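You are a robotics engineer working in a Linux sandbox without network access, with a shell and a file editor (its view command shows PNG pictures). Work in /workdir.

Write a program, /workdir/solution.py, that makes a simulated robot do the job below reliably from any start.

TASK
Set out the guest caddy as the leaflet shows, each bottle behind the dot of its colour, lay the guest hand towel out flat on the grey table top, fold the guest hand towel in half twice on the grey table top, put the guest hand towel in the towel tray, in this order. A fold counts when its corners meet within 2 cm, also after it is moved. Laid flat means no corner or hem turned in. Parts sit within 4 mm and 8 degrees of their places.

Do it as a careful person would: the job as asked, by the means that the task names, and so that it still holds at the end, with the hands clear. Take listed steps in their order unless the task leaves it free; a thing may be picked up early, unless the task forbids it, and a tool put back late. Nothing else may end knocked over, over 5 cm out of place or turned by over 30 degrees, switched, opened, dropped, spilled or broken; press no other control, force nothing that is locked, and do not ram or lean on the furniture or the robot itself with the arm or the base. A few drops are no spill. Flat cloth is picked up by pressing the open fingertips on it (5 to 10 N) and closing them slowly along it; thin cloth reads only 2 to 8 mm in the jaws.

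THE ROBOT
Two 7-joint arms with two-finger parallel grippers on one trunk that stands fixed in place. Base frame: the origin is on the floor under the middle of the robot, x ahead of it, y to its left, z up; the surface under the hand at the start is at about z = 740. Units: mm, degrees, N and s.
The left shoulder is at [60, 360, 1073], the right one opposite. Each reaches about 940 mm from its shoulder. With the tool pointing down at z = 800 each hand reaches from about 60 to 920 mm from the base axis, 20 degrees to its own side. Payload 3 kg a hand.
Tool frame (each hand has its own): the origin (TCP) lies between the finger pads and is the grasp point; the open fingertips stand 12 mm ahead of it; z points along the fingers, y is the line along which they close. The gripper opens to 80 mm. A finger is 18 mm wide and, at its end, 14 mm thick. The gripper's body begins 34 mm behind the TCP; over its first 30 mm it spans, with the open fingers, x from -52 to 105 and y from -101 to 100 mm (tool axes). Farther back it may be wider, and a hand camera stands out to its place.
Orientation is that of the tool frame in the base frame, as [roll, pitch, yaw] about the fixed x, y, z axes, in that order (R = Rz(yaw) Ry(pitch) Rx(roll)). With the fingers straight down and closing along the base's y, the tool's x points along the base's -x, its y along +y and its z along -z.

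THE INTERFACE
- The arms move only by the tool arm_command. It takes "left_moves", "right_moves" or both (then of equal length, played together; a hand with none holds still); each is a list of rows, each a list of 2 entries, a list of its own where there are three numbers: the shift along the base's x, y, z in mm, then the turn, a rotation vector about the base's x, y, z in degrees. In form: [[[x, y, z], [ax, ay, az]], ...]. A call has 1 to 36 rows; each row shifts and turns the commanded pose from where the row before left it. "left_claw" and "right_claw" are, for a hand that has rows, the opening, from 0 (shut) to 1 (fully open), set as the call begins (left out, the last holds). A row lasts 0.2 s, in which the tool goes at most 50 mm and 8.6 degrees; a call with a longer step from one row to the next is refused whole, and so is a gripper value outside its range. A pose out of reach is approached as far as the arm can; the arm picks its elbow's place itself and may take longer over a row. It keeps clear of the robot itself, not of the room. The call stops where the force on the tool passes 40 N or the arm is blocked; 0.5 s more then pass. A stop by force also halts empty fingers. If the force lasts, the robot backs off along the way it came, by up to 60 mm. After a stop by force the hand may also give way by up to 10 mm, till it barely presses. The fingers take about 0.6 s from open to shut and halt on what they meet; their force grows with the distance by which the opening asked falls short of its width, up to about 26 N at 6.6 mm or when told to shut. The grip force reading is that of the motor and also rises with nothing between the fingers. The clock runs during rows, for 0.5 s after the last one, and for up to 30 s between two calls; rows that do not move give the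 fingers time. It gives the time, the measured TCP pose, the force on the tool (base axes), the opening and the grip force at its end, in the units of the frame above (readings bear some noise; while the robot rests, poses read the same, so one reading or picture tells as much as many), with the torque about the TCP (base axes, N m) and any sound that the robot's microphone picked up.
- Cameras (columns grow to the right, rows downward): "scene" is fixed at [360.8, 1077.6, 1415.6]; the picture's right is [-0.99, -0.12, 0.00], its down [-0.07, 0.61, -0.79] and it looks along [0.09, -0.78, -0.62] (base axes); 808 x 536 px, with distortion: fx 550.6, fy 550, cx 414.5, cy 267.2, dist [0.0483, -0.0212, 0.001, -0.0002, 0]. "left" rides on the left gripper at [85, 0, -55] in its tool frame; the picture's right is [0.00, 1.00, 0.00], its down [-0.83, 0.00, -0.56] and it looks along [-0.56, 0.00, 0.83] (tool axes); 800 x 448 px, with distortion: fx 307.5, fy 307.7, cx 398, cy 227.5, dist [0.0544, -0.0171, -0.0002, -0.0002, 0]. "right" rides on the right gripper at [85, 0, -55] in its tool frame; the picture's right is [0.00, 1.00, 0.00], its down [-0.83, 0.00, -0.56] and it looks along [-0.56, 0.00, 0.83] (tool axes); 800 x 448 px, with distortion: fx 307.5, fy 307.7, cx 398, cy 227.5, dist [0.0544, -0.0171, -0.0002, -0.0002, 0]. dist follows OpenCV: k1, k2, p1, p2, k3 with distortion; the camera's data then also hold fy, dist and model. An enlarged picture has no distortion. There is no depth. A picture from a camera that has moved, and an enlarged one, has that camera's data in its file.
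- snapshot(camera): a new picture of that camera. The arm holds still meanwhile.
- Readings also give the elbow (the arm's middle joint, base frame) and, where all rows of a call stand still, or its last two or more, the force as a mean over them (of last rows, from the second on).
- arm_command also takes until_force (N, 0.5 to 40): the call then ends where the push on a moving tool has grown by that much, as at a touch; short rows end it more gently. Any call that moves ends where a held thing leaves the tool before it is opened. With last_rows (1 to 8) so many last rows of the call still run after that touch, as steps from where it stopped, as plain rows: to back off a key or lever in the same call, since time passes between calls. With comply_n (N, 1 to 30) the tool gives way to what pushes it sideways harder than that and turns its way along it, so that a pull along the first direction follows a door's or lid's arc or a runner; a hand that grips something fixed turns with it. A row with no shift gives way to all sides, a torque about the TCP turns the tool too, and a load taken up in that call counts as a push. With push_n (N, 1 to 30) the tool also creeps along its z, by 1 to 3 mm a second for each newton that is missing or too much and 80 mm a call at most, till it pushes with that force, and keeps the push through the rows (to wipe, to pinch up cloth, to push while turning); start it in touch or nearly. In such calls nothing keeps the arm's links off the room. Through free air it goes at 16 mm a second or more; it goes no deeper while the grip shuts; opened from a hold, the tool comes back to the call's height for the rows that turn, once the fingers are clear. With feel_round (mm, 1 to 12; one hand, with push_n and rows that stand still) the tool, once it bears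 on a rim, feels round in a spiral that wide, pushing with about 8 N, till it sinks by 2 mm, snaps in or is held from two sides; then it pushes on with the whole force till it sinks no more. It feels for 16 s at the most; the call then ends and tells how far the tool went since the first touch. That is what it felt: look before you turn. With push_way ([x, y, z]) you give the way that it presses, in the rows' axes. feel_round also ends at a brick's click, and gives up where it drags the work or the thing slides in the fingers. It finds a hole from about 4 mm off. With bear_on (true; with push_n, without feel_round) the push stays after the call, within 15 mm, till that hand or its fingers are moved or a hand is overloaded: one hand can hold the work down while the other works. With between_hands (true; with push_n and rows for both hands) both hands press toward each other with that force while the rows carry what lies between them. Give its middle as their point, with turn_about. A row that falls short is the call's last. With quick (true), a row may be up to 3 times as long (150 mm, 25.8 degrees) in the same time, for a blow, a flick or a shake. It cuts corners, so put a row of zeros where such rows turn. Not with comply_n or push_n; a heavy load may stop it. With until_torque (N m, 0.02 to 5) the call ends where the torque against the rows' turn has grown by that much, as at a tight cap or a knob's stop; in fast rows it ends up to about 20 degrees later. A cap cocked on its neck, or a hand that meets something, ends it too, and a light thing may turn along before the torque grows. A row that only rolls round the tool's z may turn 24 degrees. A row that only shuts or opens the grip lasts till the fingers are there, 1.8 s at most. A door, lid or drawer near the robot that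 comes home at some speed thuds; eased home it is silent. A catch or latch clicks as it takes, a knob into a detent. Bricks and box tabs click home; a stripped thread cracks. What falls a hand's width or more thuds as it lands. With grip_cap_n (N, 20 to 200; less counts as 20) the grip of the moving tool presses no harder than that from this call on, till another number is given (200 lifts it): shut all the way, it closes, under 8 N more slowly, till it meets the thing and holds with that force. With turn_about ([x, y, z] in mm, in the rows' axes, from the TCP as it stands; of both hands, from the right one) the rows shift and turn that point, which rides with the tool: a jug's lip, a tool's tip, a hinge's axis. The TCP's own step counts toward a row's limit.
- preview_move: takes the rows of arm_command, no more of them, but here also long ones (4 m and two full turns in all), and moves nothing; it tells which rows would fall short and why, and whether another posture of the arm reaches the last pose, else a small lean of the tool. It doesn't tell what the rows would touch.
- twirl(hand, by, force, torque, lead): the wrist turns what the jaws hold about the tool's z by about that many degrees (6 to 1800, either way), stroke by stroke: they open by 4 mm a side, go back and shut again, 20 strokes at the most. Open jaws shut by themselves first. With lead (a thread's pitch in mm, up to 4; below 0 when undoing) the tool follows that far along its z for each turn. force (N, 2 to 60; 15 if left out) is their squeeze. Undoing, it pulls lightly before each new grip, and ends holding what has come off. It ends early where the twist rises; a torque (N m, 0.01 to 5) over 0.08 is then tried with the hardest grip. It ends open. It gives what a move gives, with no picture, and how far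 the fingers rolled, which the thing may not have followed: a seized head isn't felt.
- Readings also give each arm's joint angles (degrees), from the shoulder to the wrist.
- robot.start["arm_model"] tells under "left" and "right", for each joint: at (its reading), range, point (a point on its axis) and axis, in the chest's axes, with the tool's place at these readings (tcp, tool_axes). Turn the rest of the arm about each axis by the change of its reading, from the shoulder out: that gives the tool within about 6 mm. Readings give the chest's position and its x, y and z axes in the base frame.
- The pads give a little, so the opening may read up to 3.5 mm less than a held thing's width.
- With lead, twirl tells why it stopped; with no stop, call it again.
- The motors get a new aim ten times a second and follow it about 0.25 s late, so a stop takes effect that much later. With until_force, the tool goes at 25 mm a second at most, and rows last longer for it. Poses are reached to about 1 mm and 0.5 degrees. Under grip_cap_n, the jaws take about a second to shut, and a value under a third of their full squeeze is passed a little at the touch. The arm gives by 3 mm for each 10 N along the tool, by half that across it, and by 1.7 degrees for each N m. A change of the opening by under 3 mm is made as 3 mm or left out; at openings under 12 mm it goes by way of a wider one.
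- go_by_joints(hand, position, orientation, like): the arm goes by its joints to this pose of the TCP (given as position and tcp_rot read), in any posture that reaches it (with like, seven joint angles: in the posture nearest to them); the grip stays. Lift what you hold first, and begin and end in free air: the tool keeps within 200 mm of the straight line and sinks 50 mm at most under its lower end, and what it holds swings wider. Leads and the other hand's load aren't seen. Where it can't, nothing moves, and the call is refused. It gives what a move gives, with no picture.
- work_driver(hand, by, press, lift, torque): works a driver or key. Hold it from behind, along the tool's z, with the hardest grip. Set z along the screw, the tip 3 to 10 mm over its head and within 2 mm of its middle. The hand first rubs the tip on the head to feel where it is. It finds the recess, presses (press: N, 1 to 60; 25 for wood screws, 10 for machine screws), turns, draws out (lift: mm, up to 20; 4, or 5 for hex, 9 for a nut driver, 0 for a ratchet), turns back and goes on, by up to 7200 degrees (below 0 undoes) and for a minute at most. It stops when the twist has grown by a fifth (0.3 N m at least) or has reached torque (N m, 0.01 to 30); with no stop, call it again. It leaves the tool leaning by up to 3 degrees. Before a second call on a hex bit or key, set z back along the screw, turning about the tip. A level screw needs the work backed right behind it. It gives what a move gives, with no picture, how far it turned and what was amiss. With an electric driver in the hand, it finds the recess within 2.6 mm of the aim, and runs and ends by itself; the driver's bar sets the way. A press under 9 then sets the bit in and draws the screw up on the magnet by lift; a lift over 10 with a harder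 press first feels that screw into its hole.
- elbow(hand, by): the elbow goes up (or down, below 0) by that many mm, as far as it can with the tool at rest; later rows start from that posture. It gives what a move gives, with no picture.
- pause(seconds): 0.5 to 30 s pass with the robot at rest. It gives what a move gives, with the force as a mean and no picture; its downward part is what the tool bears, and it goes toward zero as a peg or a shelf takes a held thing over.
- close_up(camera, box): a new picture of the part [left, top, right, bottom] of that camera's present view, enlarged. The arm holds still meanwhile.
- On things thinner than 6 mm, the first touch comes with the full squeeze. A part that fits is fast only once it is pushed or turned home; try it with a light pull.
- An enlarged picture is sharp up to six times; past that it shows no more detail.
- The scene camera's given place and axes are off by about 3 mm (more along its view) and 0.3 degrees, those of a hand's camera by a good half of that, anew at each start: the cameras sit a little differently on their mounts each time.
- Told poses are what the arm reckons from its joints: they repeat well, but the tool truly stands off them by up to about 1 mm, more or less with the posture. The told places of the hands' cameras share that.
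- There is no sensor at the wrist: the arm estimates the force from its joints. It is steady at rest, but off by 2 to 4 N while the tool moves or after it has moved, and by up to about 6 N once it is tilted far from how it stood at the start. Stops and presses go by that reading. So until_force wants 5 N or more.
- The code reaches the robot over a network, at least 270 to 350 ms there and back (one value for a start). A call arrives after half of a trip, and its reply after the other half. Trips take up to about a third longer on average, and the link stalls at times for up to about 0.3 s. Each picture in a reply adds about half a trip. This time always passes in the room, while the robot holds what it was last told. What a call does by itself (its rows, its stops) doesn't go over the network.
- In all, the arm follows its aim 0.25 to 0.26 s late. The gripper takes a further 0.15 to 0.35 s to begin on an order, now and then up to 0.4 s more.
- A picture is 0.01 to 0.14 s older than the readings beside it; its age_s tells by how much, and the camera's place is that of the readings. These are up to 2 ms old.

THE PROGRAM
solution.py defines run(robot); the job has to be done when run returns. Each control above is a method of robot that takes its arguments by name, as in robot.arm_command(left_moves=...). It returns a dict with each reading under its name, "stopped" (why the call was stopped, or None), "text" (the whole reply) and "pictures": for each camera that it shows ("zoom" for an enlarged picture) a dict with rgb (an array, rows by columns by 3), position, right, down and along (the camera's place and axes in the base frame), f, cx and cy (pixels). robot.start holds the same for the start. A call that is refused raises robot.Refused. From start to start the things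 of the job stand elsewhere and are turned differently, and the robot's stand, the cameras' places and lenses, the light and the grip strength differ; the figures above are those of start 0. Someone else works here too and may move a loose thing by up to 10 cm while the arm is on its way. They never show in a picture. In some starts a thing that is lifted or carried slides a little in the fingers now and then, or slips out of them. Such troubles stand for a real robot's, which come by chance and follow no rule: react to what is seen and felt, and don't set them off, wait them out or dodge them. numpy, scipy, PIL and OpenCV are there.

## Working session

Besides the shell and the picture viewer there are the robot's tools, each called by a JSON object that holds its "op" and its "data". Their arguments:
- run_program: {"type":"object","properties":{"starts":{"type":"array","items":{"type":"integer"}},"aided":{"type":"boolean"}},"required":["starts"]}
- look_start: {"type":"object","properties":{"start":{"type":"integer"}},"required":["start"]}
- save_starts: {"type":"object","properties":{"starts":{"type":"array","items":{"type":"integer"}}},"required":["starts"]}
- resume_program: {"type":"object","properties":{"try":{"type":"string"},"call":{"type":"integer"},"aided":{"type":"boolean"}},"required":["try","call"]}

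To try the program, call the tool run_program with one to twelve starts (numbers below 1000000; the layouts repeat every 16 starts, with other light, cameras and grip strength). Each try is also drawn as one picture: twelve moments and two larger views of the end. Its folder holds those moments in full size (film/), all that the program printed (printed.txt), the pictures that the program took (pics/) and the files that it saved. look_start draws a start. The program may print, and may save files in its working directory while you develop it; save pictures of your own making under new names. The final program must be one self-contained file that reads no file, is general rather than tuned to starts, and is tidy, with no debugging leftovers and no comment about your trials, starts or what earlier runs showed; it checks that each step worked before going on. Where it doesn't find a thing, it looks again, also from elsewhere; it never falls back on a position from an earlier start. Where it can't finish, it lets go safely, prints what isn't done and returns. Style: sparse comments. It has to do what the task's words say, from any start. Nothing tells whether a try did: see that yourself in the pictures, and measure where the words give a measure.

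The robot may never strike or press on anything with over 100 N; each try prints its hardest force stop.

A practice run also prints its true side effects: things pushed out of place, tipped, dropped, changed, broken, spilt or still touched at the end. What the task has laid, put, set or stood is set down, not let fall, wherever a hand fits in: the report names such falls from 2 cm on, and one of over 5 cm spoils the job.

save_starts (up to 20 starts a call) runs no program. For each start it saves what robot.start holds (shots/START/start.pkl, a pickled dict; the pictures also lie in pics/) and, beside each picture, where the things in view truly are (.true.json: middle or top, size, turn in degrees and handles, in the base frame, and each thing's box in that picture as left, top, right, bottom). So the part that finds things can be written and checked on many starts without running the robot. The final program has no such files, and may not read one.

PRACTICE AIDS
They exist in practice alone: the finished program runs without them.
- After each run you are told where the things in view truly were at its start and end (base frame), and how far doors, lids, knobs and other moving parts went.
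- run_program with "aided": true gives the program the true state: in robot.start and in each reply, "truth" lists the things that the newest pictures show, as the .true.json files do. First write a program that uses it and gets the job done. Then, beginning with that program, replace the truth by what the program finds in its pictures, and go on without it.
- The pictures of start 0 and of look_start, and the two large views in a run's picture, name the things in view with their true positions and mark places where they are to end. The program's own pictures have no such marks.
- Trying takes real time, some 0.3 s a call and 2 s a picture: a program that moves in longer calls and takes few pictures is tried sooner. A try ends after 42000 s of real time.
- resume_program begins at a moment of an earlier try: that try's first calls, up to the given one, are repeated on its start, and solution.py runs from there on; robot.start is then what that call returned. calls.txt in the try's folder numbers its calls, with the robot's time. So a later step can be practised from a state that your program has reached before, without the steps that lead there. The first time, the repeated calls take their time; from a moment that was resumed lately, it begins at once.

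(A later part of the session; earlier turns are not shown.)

{"op": "run_program", "data": {"starts": [100,101,104,109,96,97,98,99,102,103,106,110], "aided": true}}

```text
start 100: the program ran to its end; ended at 912 s after 425 calls; force stops 0; side effects: none; picture: runs/029_start100/film.png
truly, at the start (base frame, mm): guest shampoo bottle middle [550.0, -338.0, 786.0], turned 27.0 degrees; guest conditioner bottle middle [585.0, -401.0, 786.0], turned -96.0 degrees; guest lotion bottle middle [581.0, -191.0, 786.0], turned -83.0 degrees; guest beaker middle [630.0, -569.0, 783.0], turned -133.0 degrees; guest soap dish middle [673.0, -110.0, 748.0], turned -72.0 degrees; guest soap middle [519.0, -411.0, 751.0], turned -126.0 degrees; guest toothbrush middle [468.0, -244.0, 761.0], turned 3.0 degrees; guest hand towel middle [595.0, -6.0, 767.0], its own corners [[601.0, -80.0, 743.0], [709.0, -117.0, 758.0], [673.0, -50.0, 778.0], [507.0, 121.0, 765.0]], 23% lying open; grey table top top [738.0, 0.0, 740.0], turned -90.0 degrees; towel tray top [681.0, 419.0, 746.0], turned -72.0 degrees; toothbrush rest middle [468.0, -220.0, 749.0], turned -87.0 degrees; guest caddy middle [692.0, -360.0, 757.0], turned -90.0 degrees; towel tray middle [681.0, 419.0, 757.0], turned -72.0 degrees
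truly, at the end (base frame, mm): guest shampoo bottle middle [729.0, -261.0, 794.0], turned 28.0 degrees; guest conditioner bottle middle [728.0, -306.0, 794.0], turned -96.0 degrees; guest lotion bottle middle [728.0, -349.0, 794.0], turned -83.0 degrees; guest beaker middle [721.0, -406.0, 791.0], turned -133.0 degrees; guest soap dish middle [656.0, -294.0, 756.0], turned -90.0 degrees; guest soap middle [656.0, -295.0, 764.0], turned -90.0 degrees; guest toothbrush middle [728.0, -459.0, 832.0], turned -85.0 degrees; guest hand towel middle [602.0, 49.0, 744.0], its own corners [[477.0, -98.0, 749.0], [482.0, 196.0, 753.0], [793.0, 200.0, 744.0], [805.0, -94.0, 743.0]], 88% lying open; grey table top top [738.0, 0.0, 740.0], turned -90.0 degrees
Stopped: time
Not done: the folded towel in the tray

start 101: the program ran to its end; ended at 873 s after 377 calls; force stops 0; side effects: none; picture: runs/029_start101/film.png
truly, at the start (base frame, mm): guest shampoo bottle middle [492.0, -516.0, 786.0], turned -79.0 degrees; guest conditioner bottle middle [552.0, -568.0, 786.0], turned -55.0 degrees; guest lotion bottle middle [561.0, -480.0, 786.0], turned -120.0 degrees; guest beaker middle [618.0, -748.0, 783.0], turned 58.0 degrees; guest soap dish middle [461.0, -425.0, 748.0], turned -48.0 degrees; guest soap middle [629.0, -357.0, 751.0], turned -159.0 degrees; guest toothbrush middle [439.0, -574.0, 761.0], turned 0.0 degrees; guest hand towel middle [586.0, -165.0, 762.0], its own corners [[618.0, -229.0, 743.0], [684.0, -155.0, 743.0], [655.0, -57.0, 743.0], [412.0, -122.0, 750.0]], 31% lying open; grey table top top [738.0, -200.0, 740.0], turned -90.0 degrees; towel tray top [592.0, 119.0, 746.0], turned -115.0 degrees; towel tray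 middle [592.0, 119.0, 757.0], turned -115.0 degrees; toothbrush rest middle [440.0, -550.0, 749.0], turned -90.0 degrees
truly, at the end (base frame, mm): guest shampoo bottle middle [727.0, -462.0, 794.0], turned -78.0 degrees; guest conditioner bottle middle [728.0, -506.0, 794.0], turned -55.0 degrees; guest lotion bottle middle [728.0, -551.0, 794.0], turned -119.0 degrees; guest beaker middle [721.0, -607.0, 791.0], turned 59.0 degrees; guest soap dish middle [655.0, -494.0, 756.0], turned -90.0 degrees; guest soap middle [653.0, -493.0, 764.0], turned -90.0 degrees; guest toothbrush middle [728.0, -659.0, 832.0], turned -86.0 degrees; guest hand towel middle [605.0, -222.0, 744.0], its own corners [[454.0, -369.0, 750.0], [446.0, -78.0, 766.0], [804.0, -75.0, 750.0], [806.0, -371.0, 753.0]], 92% lying open; grey table top top [738.0, -200.0, 740.0], turned -90.0 degrees; toothbrush rest middle [440.0, -550.0, 749.0], turned -90.0 degrees
Stopped: time
Not done: the folded towel in the tray

start 104: the program ran to its end; ended at 869 s after 391 calls; force stops 1, the hardest at 40 N; side effects: none; picture: runs/029_start104/film.png
truly, at the start (base frame, mm): guest shampoo bottle middle [458.0, -277.0, 786.0], turned -167.0 degrees; guest conditioner bottle middle [514.0, -324.0, 786.0], turned -109.0 degrees; guest lotion bottle middle [515.0, -236.0, 786.0], turned -18.0 degrees; guest beaker middle [502.0, -511.0, 783.0], turned -84.0 degrees; guest soap dish middle [501.0, -132.0, 748.0], turned 102.0 degrees; guest soap middle [500.0, -423.0, 751.0], turned -83.0 degrees; guest toothbrush middle [395.0, -379.0, 761.0], turned 1.0 degrees; guest hand towel middle [535.0, 144.0, 766.0], its own corners [[567.0, 83.0, 743.0], [632.0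, 150.0, 743.0], [606.0, 247.0, 773.0], [369.0, 194.0, 744.0]], 28% lying open; grey table top top [688.0, 50.0, 740.0], turned -90.0 degrees; towel tray top [646.0, 365.0, 746.0], turned -64.0 degrees; guest caddy middle [642.0, -310.0, 757.0], turned -90.0 degrees; toothbrush rest middle [396.0, -355.0, 749.0], turned -89.0 degrees; caddy leaflet middle [851.0, -211.0, 873.0], turned -88.0 degrees; towel tray middle [646.0, 365.0, 757.0], turned -64.0 degrees
truly, at the end (base frame, mm): guest shampoo bottle middle [677.0, -213.0, 794.0], turned -167.0 degrees; guest conditioner bottle middle [677.0, -257.0, 794.0], turned -108.0 degrees; guest lotion bottle middle [679.0, -300.0, 794.0], turned -17.0 degrees; guest beaker middle [670.0, -356.0, 791.0], turned -84.0 degrees; guest soap dish middle [605.0, -246.0, 756.0], turned 90.0 degrees; guest soap middle [604.0, -246.0, 764.0], turned -90.0 degrees; guest toothbrush middle [678.0, -409.0, 832.0], turned -92.0 degrees; guest hand towel middle [498.0, -29.0, 746.0], its own corners [[678.0, 121.0, 743.0], [684.0, -175.0, 744.0], [436.0, -175.0, 749.0], [440.0, 114.0, 751.0]], 77% lying open; grey table top top [688.0, 50.0, 740.0], turned -90.0 degrees; towel tray top [648.0, 379.0, 746.0], turned -66.0 degrees
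Stopped: time
Not done: the folded towel in the tray

start 109: the program ran to its end; ended at 898 s after 352 calls; force stops 3, the hardest at 40 N; side effects: none; picture: runs/029_start109/film.png
truly, at the start (base frame, mm): guest shampoo bottle middle [350.0, -200.0, 786.0], turned -107.0 degrees; guest conditioner bottle middle [384.0, -343.0, 786.0], turned 98.0 degrees; guest lotion bottle middle [425.0, -22.0, 786.0], turned -17.0 degrees; guest beaker middle [564.0, -435.0, 783.0], turned 168.0 degrees; guest soap dish middle [242.0, -96.0, 748.0], turned -101.0 degrees; guest soap middle [296.0, -398.0, 751.0], turned -89.0 degrees; guest toothbrush middle [235.0, -243.0, 761.0], turned 5.0 degrees; guest hand towel middle [417.0, 142.0, 761.0], its own corners [[420.0, 74.0, 743.0], [514.0, 119.0, 743.0], [526.0, 203.0, 743.0], [281.0, 246.0, 749.0]], 31% lying open; grey table top top [538.0, 100.0, 740.0], turned -90.0 degrees; towel tray top [393.0, 394.0, 746.0], turned -75.0 degrees; guest caddy middle [492.0, -260.0, 757.0], turned -90.0 degrees; caddy leaflet middle [745.0, -130.0, 873.0], turned -85.0 degrees; towel tray middle [393.0, 394.0, 757.0], turned -75.0 degrees; toothbrush rest middle [235.0, -219.0, 749.0], turned -85.0 degrees
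truly, at the end (base frame, mm): guest shampoo bottle middle [532.0, -160.0, 794.0], turned -106.0 degrees; guest conditioner bottle middle [531.0, -206.0, 794.0], turned 67.0 degrees; guest lotion bottle middle [531.0, -249.0, 794.0], turned -17.0 degrees; guest beaker middle [523.0, -306.0, 791.0], turned 167.0 degrees; guest soap dish middle [460.0, -193.0, 756.0], turned -91.0 degrees; guest soap middle [459.0, -193.0, 764.0], turned 89.0 degrees; guest toothbrush middle [528.0, -359.0, 832.0], turned -90.0 degrees; guest hand towel middle [402.0, 16.0, 754.0], its own corners [[607.0, 86.0, 747.0], [434.0, 46.0, 743.0], [325.0, -76.0, 743.0], [443.0, -38.0, 761.0]], 44% lying open; grey table top top [538.0, 100.0, 740.0], turned -90.0 degrees; towel tray top [393.0, 394.0, 746.0], turned -75.0 degrees; towel tray middle [393.0, 394.0, 757.0], turned -75.0 degrees
Stopped: time
Not done: the folded towel in the tray

start 96: the program ran to its end; ended at 809 s after 316 calls; force stops 3, the hardest at 304 N; side effects: none; picture: runs/029_start96/film.png
truly, at the start (base frame, mm): guest shampoo bottle middle [392.0, -57.0, 786.0], turned -105.0 degrees; guest conditioner bottle middle [401.0, -124.0, 786.0], turned -81.0 degrees; guest lotion bottle middle [530.0, 4.0, 786.0], turned 49.0 degrees; guest beaker middle [419.0, -332.0, 783.0], turned 76.0 degrees; guest soap dish middle [416.0, -207.0, 748.0], turned -90.0 degrees; guest soap middle [389.0, 15.0, 751.0], turned -128.0 degrees; guest toothbrush middle [327.0, -206.0, 761.0], turned -6.0 degrees; guest hand towel middle [465.0, 258.0, 761.0], its own corners [[486.0, 194.0, 743.0], [562.0, 260.0, 743.0], [552.0, 345.0, 743.0], [307.0, 329.0, 744.0]], 29% lying open; grey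 table top top [638.0, 200.0, 740.0], turned -90.0 degrees; towel tray top [495.0, 592.0, 746.0], turned -86.0 degrees; caddy leaflet middle [829.0, -127.0, 873.0], turned -99.0 degrees; guest caddy middle [592.0, -160.0, 757.0], turned -90.0 degrees; towel tray middle [495.0, 592.0, 757.0], turned -86.0 degrees; toothbrush rest middle [331.0, -182.0, 749.0], turned -96.0 degrees
truly, at the end (base frame, mm): guest shampoo bottle middle [392.0, -57.0, 786.0], turned -105.0 degrees; guest conditioner bottle middle [401.0, -124.0, 786.0], turned -81.0 degrees; guest lotion bottle middle [530.0, 4.0, 786.0], turned 49.0 degrees; guest beaker middle [419.0, -332.0, 783.0], turned 76.0 degrees; guest soap dish middle [416.0, -207.0, 748.0], turned -90.0 degrees; guest soap middle [389.0, 15.0, 751.0], turned -128.0 degrees; guest toothbrush middle [327.0, -206.0, 761.0], turned -6.0 degrees; guest hand towel middle [506.0, 247.0, 746.0], its own corners [[611.0, 100.0, 744.0], [601.0, 398.0, 743.0], [596.0, 400.0, 752.0], [605.0, 114.0, 749.0]], 51% lying open; grey table top top [638.0, 200.0, 740.0], turned -90.0 degrees; towel tray top [495.0, 592.0, 746.0], turned -86.0 degrees; caddy leaflet middle [829.0, -127.0, 873.0], turned -99.0 degrees; towel tray middle [495.0, 592.0, 757.0], turned -86.0 degrees; guest caddy middle [592.0, -160.0, 757.0], turned -90.0 degrees

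start 97: the program ran to its end; ended at 804 s after 382 calls; force stops 0; side effects: none; picture: runs/029_start97/film.png
truly, at the start (base frame, mm): guest shampoo bottle middle [536.0, -304.0, 786.0], turned -77.0 degrees; guest conditioner bottle middle [527.0, -399.0, 786.0], turned -119.0 degrees; guest lotion bottle middle [709.0, -120.0, 786.0], turned 60.0 degrees; guest beaker middle [669.0, -528.0, 783.0], turned -93.0 degrees; guest soap dish middle [504.0, -160.0, 748.0], turned -106.0 degrees; guest soap middle [586.0, -470.0, 751.0], turned -98.0 degrees; guest toothbrush middle [471.0, -354.0, 761.0], turned 4.0 degrees; guest hand towel middle [665.0, 56.0, 762.0], its own corners [[708.0, -6.0, 743.0], [769.0, 61.0, 743.0], [714.0, 187.0, 743.0], [489.0, 79.0, 751.0]], 32% lying open; grey table top top [738.0, 0.0, 740.0], turned -90.0 degrees; towel tray top [702.0, 367.0, 746.0], turned -100.0 degrees; guest caddy middle [692.0, -360.0, 757.0], turned -90.0 degrees; toothbrush rest middle [470.0, -330.0, 749.0], turned -86.0 degrees; towel tray middle [702.0, 367.0, 757.0], turned -100.0 degrees; caddy leaflet middle [922.0, -384.0, 873.0], turned -86.0 degrees
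truly, at the end (base frame, mm): guest shampoo bottle middle [536.0, -304.0, 786.0], turned -77.0 degrees; guest conditioner bottle middle [527.0, -399.0, 786.0], turned -119.0 degrees; guest lotion bottle middle [709.0, -120.0, 786.0], turned 60.0 degrees; guest beaker middle [669.0, -528.0, 783.0], turned -93.0 degrees; guest soap dish middle [504.0, -160.0, 748.0], turned -106.0 degrees; guest soap middle [586.0, -470.0, 751.0], turned -98.0 degrees; guest toothbrush middle [471.0, -354.0, 761.0], turned 4.0 degrees; guest hand towel middle [652.0, 77.0, 758.0], its own corners [[631.0, 237.0, 766.0], [682.0, 107.0, 758.0], [628.0, 162.0, 748.0], [628.0, 160.0, 743.0]], 28% lying open; grey table top top [738.0, 0.0, 740.0], turned -90.0 degrees; towel tray top [696.0, 367.0, 746.0], turned -100.0 degrees; guest caddy middle [692.0, -360.0, 757.0], turned -90.0 degrees; toothbrush rest middle [470.0, -330.0, 749.0], turned -86.0 degrees; towel tray middle [696.0, 367.0, 757.0], turned -100.0 degrees

start 98: the program ran to its end; ended at 793 s after 344 calls; force stops 0; side effects: none; picture: runs/029_start98/film.png
truly, at the start (base frame, mm): guest shampoo bottle middle [456.0, -272.0, 786.0], turned -75.0 degrees; guest conditioner bottle middle [504.0, -356.0, 786.0], turned -73.0 degrees; guest lotion bottle middle [627.0, -190.0, 786.0], turned 150.0 degrees; guest beaker middle [405.0, -535.0, 783.0], turned -145.0 degrees; guest soap dish middle [499.0, -126.0, 748.0], turned 168.0 degrees; guest soap middle [523.0, -475.0, 751.0], turned 98.0 degrees; guest toothbrush middle [399.0, -397.0, 761.0], turned 2.0 degrees; guest hand towel middle [534.0, -11.0, 763.0], its own corners [[572.0, -74.0, 743.0], [634.0, 3.0, 743.0], [595.0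, 107.0, 743.0], [361.0, 25.0, 748.0]], 31% lying open; grey table top top [688.0, 0.0, 740.0], turned -90.0 degrees; towel tray top [577.0, 376.0, 746.0], turned -85.0 degrees; guest caddy middle [642.0, -360.0, 757.0], turned -90.0 degrees; toothbrush rest middle [400.0, -373.0, 749.0], turned -88.0 degrees; towel tray middle [577.0, 376.0, 757.0], turned -85.0 degrees; caddy leaflet middle [857.0, -412.0, 873.0], turned -87.0 degrees
truly, at the end (base frame, mm): guest shampoo bottle middle [456.0, -272.0, 786.0], turned -75.0 degrees; guest conditioner bottle middle [504.0, -356.0, 786.0], turned -73.0 degrees; guest lotion bottle middle [627.0, -190.0, 786.0], turned 150.0 degrees; guest beaker middle [405.0, -535.0, 783.0], turned -145.0 degrees; guest soap dish middle [499.0, -126.0, 748.0], turned 168.0 degrees; guest soap middle [523.0, -475.0, 751.0], turned 98.0 degrees; guest toothbrush middle [399.0, -397.0, 761.0], turned 2.0 degrees; guest hand towel middle [537.0, 55.0, 754.0], its own corners [[663.0, -5.0, 743.0], [591.0, 156.0, 748.0], [652.0, 39.0, 754.0], [652.0, -20.0, 752.0]], 33% lying open; grey table top top [688.0, 0.0, 740.0], turned -90.0 degrees; towel tray top [576.0, 376.0, 746.0], turned -85.0 degrees; guest caddy middle [642.0, -360.0, 757.0], turned -90.0 degrees; towel tray middle [576.0, 376.0, 757.0], turned -85.0 degrees; toothbrush rest middle [400.0, -373.0, 749.0], turned -88.0 degrees

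start 99: the program ran to its end; ended at 776 s after 321 calls; force stops 0; side effects: none; picture: runs/029_start99/film.png
truly, at the start (base frame, mm): guest shampoo bottle middle [403.0, -168.0, 786.0], turned -92.0 degrees; guest conditioner bottle middle [491.0, -310.0, 786.0], turned -75.0 degrees; guest lotion bottle middle [489.0, -104.0, 786.0], turned 80.0 degrees; guest beaker middle [482.0, -374.0, 783.0], turned 179.0 degrees; guest soap dish middle [374.0, -439.0, 748.0], turned 0.0 degrees; guest soap middle [457.0, -239.0, 751.0], turned -39.0 degrees; guest toothbrush middle [331.0, -274.0, 761.0], turned -35.0 degrees; guest hand towel middle [467.0, 102.0, 761.0], its own corners [[466.0, 32.0, 743.0], [560.0, 66.0, 743.0], [583.0, 159.0, 743.0], [339.0, 221.0, 748.0]], 30% lying open; grey table top top [638.0, 100.0, 740.0], turned -90.0 degrees; towel tray top [488.0, 505.0, 746.0], turned -81.0 degrees; guest caddy middle [592.0, -260.0, 757.0], turned -90.0 degrees; caddy leaflet middle [802.0, -173.0, 873.0], turned -92.0 degrees; toothbrush rest middle [345.0, -255.0, 749.0], turned -125.0 degrees; towel tray middle [488.0, 505.0, 757.0], turned -81.0 degrees
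truly, at the end (base frame, mm): guest shampoo bottle middle [403.0, -168.0, 786.0], turned -92.0 degrees; guest conditioner bottle middle [491.0, -310.0, 786.0], turned -75.0 degrees; guest lotion bottle middle [489.0, -104.0, 786.0], turned 80.0 degrees; guest beaker middle [482.0, -374.0, 783.0], turned 179.0 degrees; guest soap dish middle [374.0, -439.0, 748.0], turned 0.0 degrees; guest soap middle [457.0, -239.0, 751.0], turned -39.0 degrees; guest toothbrush middle [331.0, -274.0, 761.0], turned -35.0 degrees; guest hand towel middle [592.0, 209.0, 744.0], its own corners [[809.0, 333.0, 743.0], [766.0, 41.0, 745.0], [456.0, 79.0, 750.0], [466.0, 372.0, 751.0]], 88% lying open; grey table top top [638.0, 100.0, 740.0], turned -90.0 degrees; towel tray top [481.0, 503.0, 746.0], turned -81.0 degrees; towel tray middle [481.0, 503.0, 757.0], turned -81.0 degrees; toothbrush rest middle [345.0, -255.0, 749.0], turned -125.0 degrees; guest caddy middle [592.0, -260.0, 757.0], turned -90.0 degrees; caddy leaflet middle [802.0, -173.0, 873.0], turned -92.0 degrees

start 102: the program ran to its end; ended at 740 s after 312 calls; force stops 2, the hardest at 40 N; side effects: wj towel on the floor; picture: runs/029_start102/film.png
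truly, at the start (base frame, mm): guest shampoo bottle middle [527.0, -348.0, 786.0], turned -116.0 degrees; guest conditioner bottle middle [572.0, -422.0, 786.0], turned -62.0 degrees; guest lotion bottle middle [544.0, -259.0, 786.0], turned -116.0 degrees; guest beaker middle [485.0, -512.0, 783.0], turned -132.0 degrees; guest soap dish middle [505.0, -194.0, 748.0], turned -174.0 degrees; guest soap middle [613.0, -581.0, 751.0], turned -149.0 degrees; guest toothbrush middle [459.0, -369.0, 761.0], turned 8.0 degrees; guest hand towel middle [559.0, 25.0, 762.0], its own corners [[569.0, -44.0, 743.0], [658.0, 7.0, 743.0], [660.0, 98.0, 743.0], [413.0, 118.0, 752.0]], 30% lying open; grey table top top [738.0, 0.0, 740.0], turned -90.0 degrees; towel tray top [644.0, 351.0, 746.0], turned -68.0 degrees; toothbrush rest middle [457.0, -345.0, 749.0], turned -82.0 degrees; guest caddy middle [692.0, -360.0, 757.0], turned -90.0 degrees; towel tray middle [644.0, 351.0, 757.0], turned -68.0 degrees; caddy leaflet middle [907.0, -366.0, 873.0], turned -98.0 degrees
truly, at the end (base frame, mm): guest shampoo bottle middle [527.0, -348.0, 786.0], turned -116.0 degrees; guest conditioner bottle middle [572.0, -422.0, 786.0], turned -62.0 degrees; guest lotion bottle middle [544.0, -259.0, 786.0], turned -116.0 degrees; guest beaker middle [485.0, -512.0, 783.0], turned -132.0 degrees; guest soap dish middle [505.0, -194.0, 748.0], turned -174.0 degrees; guest soap middle [613.0, -581.0, 751.0], turned -149.0 degrees; guest toothbrush middle [459.0, -369.0, 761.0], turned 8.0 degrees; guest hand towel middle [374.0, 68.0, 14.0], its own corners [[253.0, -61.0, 3.0], [356.0, 179.0, 3.0], [430.0, 50.0, 3.0], [398.0, -102.0, 8.0]], 40% lying open; grey table top top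 [738.0, 0.0, 740.0], turned -90.0 degrees; towel tray top [644.0, 352.0, 746.0], turned -68.0 degrees

start 103: the program ran to its end; ended at 796 s after 304 calls; force stops 1, the hardest at 40 N; side effects: none; picture: runs/029_start103/film.png
truly, at the start (base frame, mm): guest shampoo bottle middle [517.0, -238.0, 786.0], turned -74.0 degrees; guest conditioner bottle middle [457.0, -206.0, 786.0], turned -107.0 degrees; guest lotion bottle middle [632.0, -84.0, 786.0], turned -81.0 degrees; guest beaker middle [518.0, -423.0, 783.0], turned -135.0 degrees; guest soap dish middle [443.0, -84.0, 748.0], turned -19.0 degrees; guest soap middle [459.0, -317.0, 751.0], turned -97.0 degrees; guest toothbrush middle [390.0, -254.0, 761.0], turned 3.0 degrees; guest hand towel middle [560.0, 168.0, 761.0], its own corners [[583.0, 101.0, 743.0], [658.0, 165.0, 743.0], [643.0, 267.0, 743.0], [400.0, 240.0, 750.0]], 31% lying open; grey table top top [688.0, 100.0, 740.0], turned -90.0 degrees; towel tray top [634.0, 421.0, 746.0], turned -79.0 degrees; toothbrush rest middle [390.0, -230.0, 749.0], turned -87.0 degrees; guest caddy middle [642.0, -260.0, 757.0], turned -90.0 degrees; towel tray middle [634.0, 421.0, 757.0], turned -79.0 degrees; caddy leaflet middle [878.0, -207.0, 873.0], turned -90.0 degrees
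truly, at the end (base frame, mm): guest shampoo bottle middle [517.0, -238.0, 786.0], turned -74.0 degrees; guest conditioner bottle middle [457.0, -206.0, 786.0], turned -107.0 degrees; guest lotion bottle middle [632.0, -84.0, 786.0], turned -81.0 degrees; guest beaker middle [518.0, -423.0, 783.0], turned -135.0 degrees; guest soap dish middle [443.0, -84.0, 748.0], turned -19.0 degrees; guest soap middle [459.0, -317.0, 751.0], turned -97.0 degrees; guest toothbrush middle [390.0, -254.0, 761.0], turned 3.0 degrees; guest hand towel middle [508.0, 109.0, 745.0], its own corners [[641.0, 307.0, 756.0], [350.0, 290.0, 743.0], [374.0, 18.0, 752.0], [670.0, 31.0, 757.0]], 81% lying open; grey table top top [688.0, 100.0, 740.0], turned -90.0 degrees; towel tray top [634.0, 421.0, 746.0], turned -79.0 degrees; toothbrush rest middle [390.0, -230.0, 749.0], turned -87.0 degrees; towel tray middle [634.0, 421.0, 757.0], turned -79.0 degrees; guest caddy middle [642.0, -260.0, 757.0], turned -90.0 degrees

start 106: the program ran to its end; ended at 852 s after 352 calls; force stops 0; side effects: none; picture: runs/029_start106/film.png
truly, at the start (base frame, mm): guest shampoo bottle middle [524.0, -312.0, 786.0], turned -56.0 degrees; guest conditioner bottle middle [574.0, -410.0, 786.0], turned -112.0 degrees; guest lotion bottle middle [462.0, -221.0, 786.0], turned 67.0 degrees; guest beaker middle [473.0, -513.0, 783.0], turned -128.0 degrees; guest soap dish middle [558.0, -151.0, 748.0], turned 177.0 degrees; guest soap middle [648.0, -562.0, 751.0], turned -40.0 degrees; guest toothbrush middle [443.0, -365.0, 761.0], turned -14.0 degrees; guest hand towel middle [576.0, -14.0, 762.0], its own corners [[592.0, -81.0, 743.0], [677.0, -26.0, 743.0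], [666.0, 76.0, 743.0], [423.0, 66.0, 747.0]], 29% lying open; grey table top top [738.0, 0.0, 740.0], turned -90.0 degrees; towel tray top [710.0, 374.0, 746.0], turned -68.0 degrees; guest caddy middle [692.0, -360.0, 757.0], turned -90.0 degrees; toothbrush rest middle [450.0, -343.0, 749.0], turned -104.0 degrees; towel tray middle [710.0, 374.0, 757.0], turned -68.0 degrees
truly, at the end (base frame, mm): guest shampoo bottle middle [524.0, -312.0, 786.0], turned -56.0 degrees; guest conditioner bottle middle [574.0, -410.0, 786.0], turned -112.0 degrees; guest lotion bottle middle [462.0, -221.0, 786.0], turned 67.0 degrees; guest beaker middle [473.0, -513.0, 783.0], turned -128.0 degrees; guest soap dish middle [558.0, -151.0, 748.0], turned 177.0 degrees; guest soap middle [648.0, -562.0, 751.0], turned -40.0 degrees; guest toothbrush middle [443.0, -365.0, 761.0], turned -14.0 degrees; guest hand towel middle [725.0, 362.0, 758.0], its own corners [[800.0, 455.0, 749.0], [819.0, 418.0, 772.0], [810.0, 439.0, 759.0], [797.0, 456.0, 755.0]], 27% lying open; grey table top top [738.0, 0.0, 740.0], turned -90.0 degrees; towel tray top [720.0, 379.0, 746.0], turned -65.0 degrees; towel tray middle [720.0, 379.0, 757.0], turned -65.0 degrees

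start 110: the program ran to its end; ended at 790 s after 323 calls; force stops 1, the hardest at 40 N; side effects: none; picture: runs/029_start110/film.png
truly, at the start (base frame, mm): guest shampoo bottle middle [348.0, -100.0, 786.0], turned -17.0 degrees; guest conditioner bottle middle [383.0, -300.0, 786.0], turned -146.0 degrees; guest lotion bottle middle [438.0, -33.0, 786.0], turned 175.0 degrees; guest beaker middle [305.0, -399.0, 783.0], turned -75.0 degrees; guest soap dish middle [352.0, -14.0, 748.0], turned -147.0 degrees; guest soap middle [342.0, -167.0, 751.0], turned 94.0 degrees; guest toothbrush middle [287.0, -214.0, 761.0], turned 0.0 degrees; guest hand towel middle [445.0, 213.0, 761.0], its own corners [[448.0, 145.0, 743.0], [541.0, 188.0, 743.0], [555.0, 268.0, 743.0], [309.0, 320.0, 748.0]], 30% lying open; grey table top top [588.0, 150.0, 740.0], turned -90.0 degrees; towel tray top [449.0, 557.0, 746.0], turned -61.0 degrees; caddy leaflet middle [765.0, -162.0, 873.0], turned -89.0 degrees; guest caddy middle [542.0, -210.0, 757.0], turned -90.0 degrees; towel tray middle [449.0, 557.0, 757.0], turned -61.0 degrees
truly, at the end (base frame, mm): guest shampoo bottle middle [348.0, -100.0, 786.0], turned -17.0 degrees; guest conditioner bottle middle [383.0, -300.0, 786.0], turned -146.0 degrees; guest lotion bottle middle [438.0, -33.0, 786.0], turned 175.0 degrees; guest beaker middle [305.0, -399.0, 783.0], turned -75.0 degrees; guest soap dish middle [352.0, -14.0, 748.0], turned -147.0 degrees; guest soap middle [342.0, -167.0, 751.0], turned 94.0 degrees; guest toothbrush middle [287.0, -214.0, 761.0], turned 0.0 degrees; guest hand towel middle [495.0, 219.0, 746.0], its own corners [[599.0, 362.0, 749.0], [587.0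, 75.0, 752.0], [585.0, 63.0, 747.0], [601.0, 353.0, 747.0]], 51% lying open; grey table top top [588.0, 150.0, 740.0], turned -90.0 degrees; towel tray top [443.0, 555.0, 746.0], turned -61.0 degrees; caddy leaflet middle [765.0, -162.0, 873.0], turned -89.0 degrees; guest caddy middle [542.0, -210.0, 757.0], turned -90.0 degrees; towel tray middle [443.0, 555.0, 757.0], turned -61.0 degrees
```

```bash
cd /workdir; for d in runs/029_start*; do s=${d##*start}; echo "== $s"; grep -h "ERR1\|ERR2\|TRIAL\|TRAY\|no packet\|CRASH" $d/log.txt | sed "s/, /,/g; s/\],\[/|/g; s/\.0\b//g; s/\[\[/[/g; s/\]\]/]/g" | cut -d' ' -f2- | cut -c1-120; done
```

```text
== 100
684.5 ERR1 (4,14) 0 [-5,6,10] [13,10,16]
== 101
686 ERR1 (4,14) 0 [-9,-5,16] [32,-24,5]
== 102
120.9 ERR1 (7,16) 0 [-7,11,8] [2,19,7]
278.7 ERR1 (4,14) 0 [-11,11,12] [9,13,11]
435.6 ERR1 (7,16) 0 [-2,10,8] [-6,17,6]
533.7 ERR1 (4,14) 0 [-53,4,26] [-77,16,12]
== 103
129.2 ERR1 (7,16) 0 [1,4,7] [-8,13,17]
== 104
== 106
134.8 ERR1 (7,16) 0 [-11,7,21] [7,22,4]
291 ERR1 (7,16) 0 [-7,-2,20] [22,37,0]
643.6 ERR1 (4,14) 1 [-4,2,10] [8,12,6]
709.4 ERR2 [0,0,3|-4,3,9|9,9,14|0,-10,28] 21 [208,156,211,145]
758.7 TRAY [0,0,9|-5,4,15|7,5,19|7,-20,25] 27 [214,153,212,146] [-1,-6] -4
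781.2 TRIAL pat 0 None [0,0,9|-5,5,15|8,5,20|8,-20,25] 28 L1 moved [0,0]
802.8 TRIAL nudge 0 3 [0,0,9|-5,0,16|6,-1,22|9,-22,25] 26 L1 moved [3,-7]
824 TRIAL nudge 1 -9 [0,0,9|-3,1,15|7,1,20|8,-20,27] 24 L1 moved [3,-15]
851.2 TRIAL shift 0 [-9,10] [0,0,9|-2,2,15|4,-19,19|5,-41,32] 44 L1 moved [-2,3]
== 109
== 110
258.1 ERR1 (4,14) 1 [3,9,7] [9,14,6]
325.2 ERR2 [0,0,3|3,9,8|12,12,14|-9,-3,29] 26 [205,155,212,145]
342.1 TRIAL pat 0 None [0,0,3|3,9,8|12,12,14|-9,-2,28] 25 L1 moved [0,0]
358 TRIAL nudge 0 -3 [0,0,3|2,6,8|14,11,13|-8,-3,28] 26 L1 moved [0,-1]
373.7 TRIAL nudge 1 -3 [0,0,3|2,7,8|15,12,12|-7,-2,28] 26 L1 moved [0,-1]
419.7 TRAY [0,0,9|3,5,14|8,10,20|-10,-9,33] 25 [207,155,209,147] [0,-4] -3
438 TRIAL nudge2 0 3 [0,0,9|3,5,14|7,8,20|-9,-9,34] 23 L1 moved [0,-4]
454.2 TRIAL nudge2 1 -3 [0,0,9|0,5,14|5,6,20|-11,-8,34] 22 L1 moved [3,-4]
788.9 ERR1 (7,16) 1 [-2,9,2] [2,12,5]
== 96
347.3 ERR1 (7,16) 0 [-23,17,3] [2,24,5]
456.1 ERR1 (7,16) 0 [-4,14,3] [16,24,2]
807.9 ERR1 (7,16) 1 [-5,2,9] [-6,14,5]
== 97
115.5 ERR1 (7,16) 1 [2,6,9] [3,16,19]
184.2 ERR2 [0,0,3|2,6,8|4,16,13|2,-6,27] 22 [206,160,205,147]
232.3 TRAY [0,0,9|2,5,14|7,10,18|5,-13,30] 23 [207,156,204,149] [2,-16] -1
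260.2 TRIAL pull 0 [0,12] [0,0,9|2,5,14|6,8,19|0,-9,41] 19 L1 moved [3,-5]
455.2 ERR1 (4,14) 1 [-2,4,9] [3,10,13]
522.3 ERR2 [0,0,3|-1,5,8|3,17,11|-1,-6,34] 24 [210,160,207,147]
572.6 TRAY [0,0,9|4,2,14|8,15,17|8,-4,28] 19 [212,158,205,150] [3,-11] -3
597.4 TRIAL pin 0 -5 [0,0,9|2,-1,14|5,10,19|6,-9,37] 19 L1 moved [7,-17]
617.8 TRIAL pin 1 -3 [0,0,9|3,-2,14|4,13,24|6,-9,34] 22 L1 moved [4,-14]
== 98
122.3 ERR1 (4,14) 1 [-3,9,5] [-4,16,16]
191.3 ERR2 [0,0,3|-2,9,8|-1,21,16|0,1,32] 21 [209,164,208,147]
242.2 TRAY [0,0,9|2,4,14|-5,19,22|-17,6,29] 20 [208,157,197,152] [-2,-10] -3
260.1 TRIAL pat 0 None [0,0,9|2,4,14|-5,19,22|-17,6,29] 20 L1 moved [0,0]
278.2 TRIAL nudge2 0 -3 [0,0,9|1,5,14|-6,14,23|-16,3,29] 17 L1 moved [1,-2]
295.9 TRIAL nudge2 1 -3 [0,0,9|2,5,14|-8,13,23|-16,3,29] 18 L1 moved [1,-4]
321.4 TRIAL shift 0 [13,-6] [0,0,9|2,3,15|4,3,24|1,-11,33] 14 L1 moved [10,-22]
470.8 ERR2 [0,0,3|3,4,8|3,16,14|-4,-7,31] 24 [207,157,205,149]
496.6 TRIAL pull 0 [0,12] [0,0,3|3,5,8|3,16,14|-2,-3,33] 19 L1 moved [2,-7]
543.7 TRAY [0,0,9|4,12,14|9,16,19|7,-5,33] 21 [207,157,208,153] [1,-9] -5
561.9 TRIAL pat 0 None [0,0,9|4,12,14|9,16,19|7,-5,33] 21 L1 moved [0,0]
580 TRIAL pin 0 3 [0,0,9|4,11,12|9,13,17|7,-7,32] 20 L1 moved [4,-11]
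598.3 TRIAL pin 1 -3 [0,0,9|4,-7,13|9,8,38|5,-13,45] 21 L1 moved [3,-11]
== 99
136.4 ERR1 (4,14) 1 [-11,2,8] [-5,8,7]
208.1 ERR2 [0,0,3|-11,3,9|-3,9,14|2,-9,27] 19 [210,154,212,148]
259.6 TRAY [0,0,9|9,3,13|26,1,10|31,-18,19] 36 [214,146,200,155] [0,-13] 3
291.5 TRIAL pull 0 [0,12] [0,0,9|9,3,13|27,0,10|29,-14,33] 32 L1 moved [0,0]
315 TRIAL shift 0 [-23,9] [0,0,9|9,-1,13|22,-6,15|24,-24,26] 33 L1 moved [-4,0]
720.8 ERR1 (7,16) 0 [-8,10,4] [-17,14,30]
```

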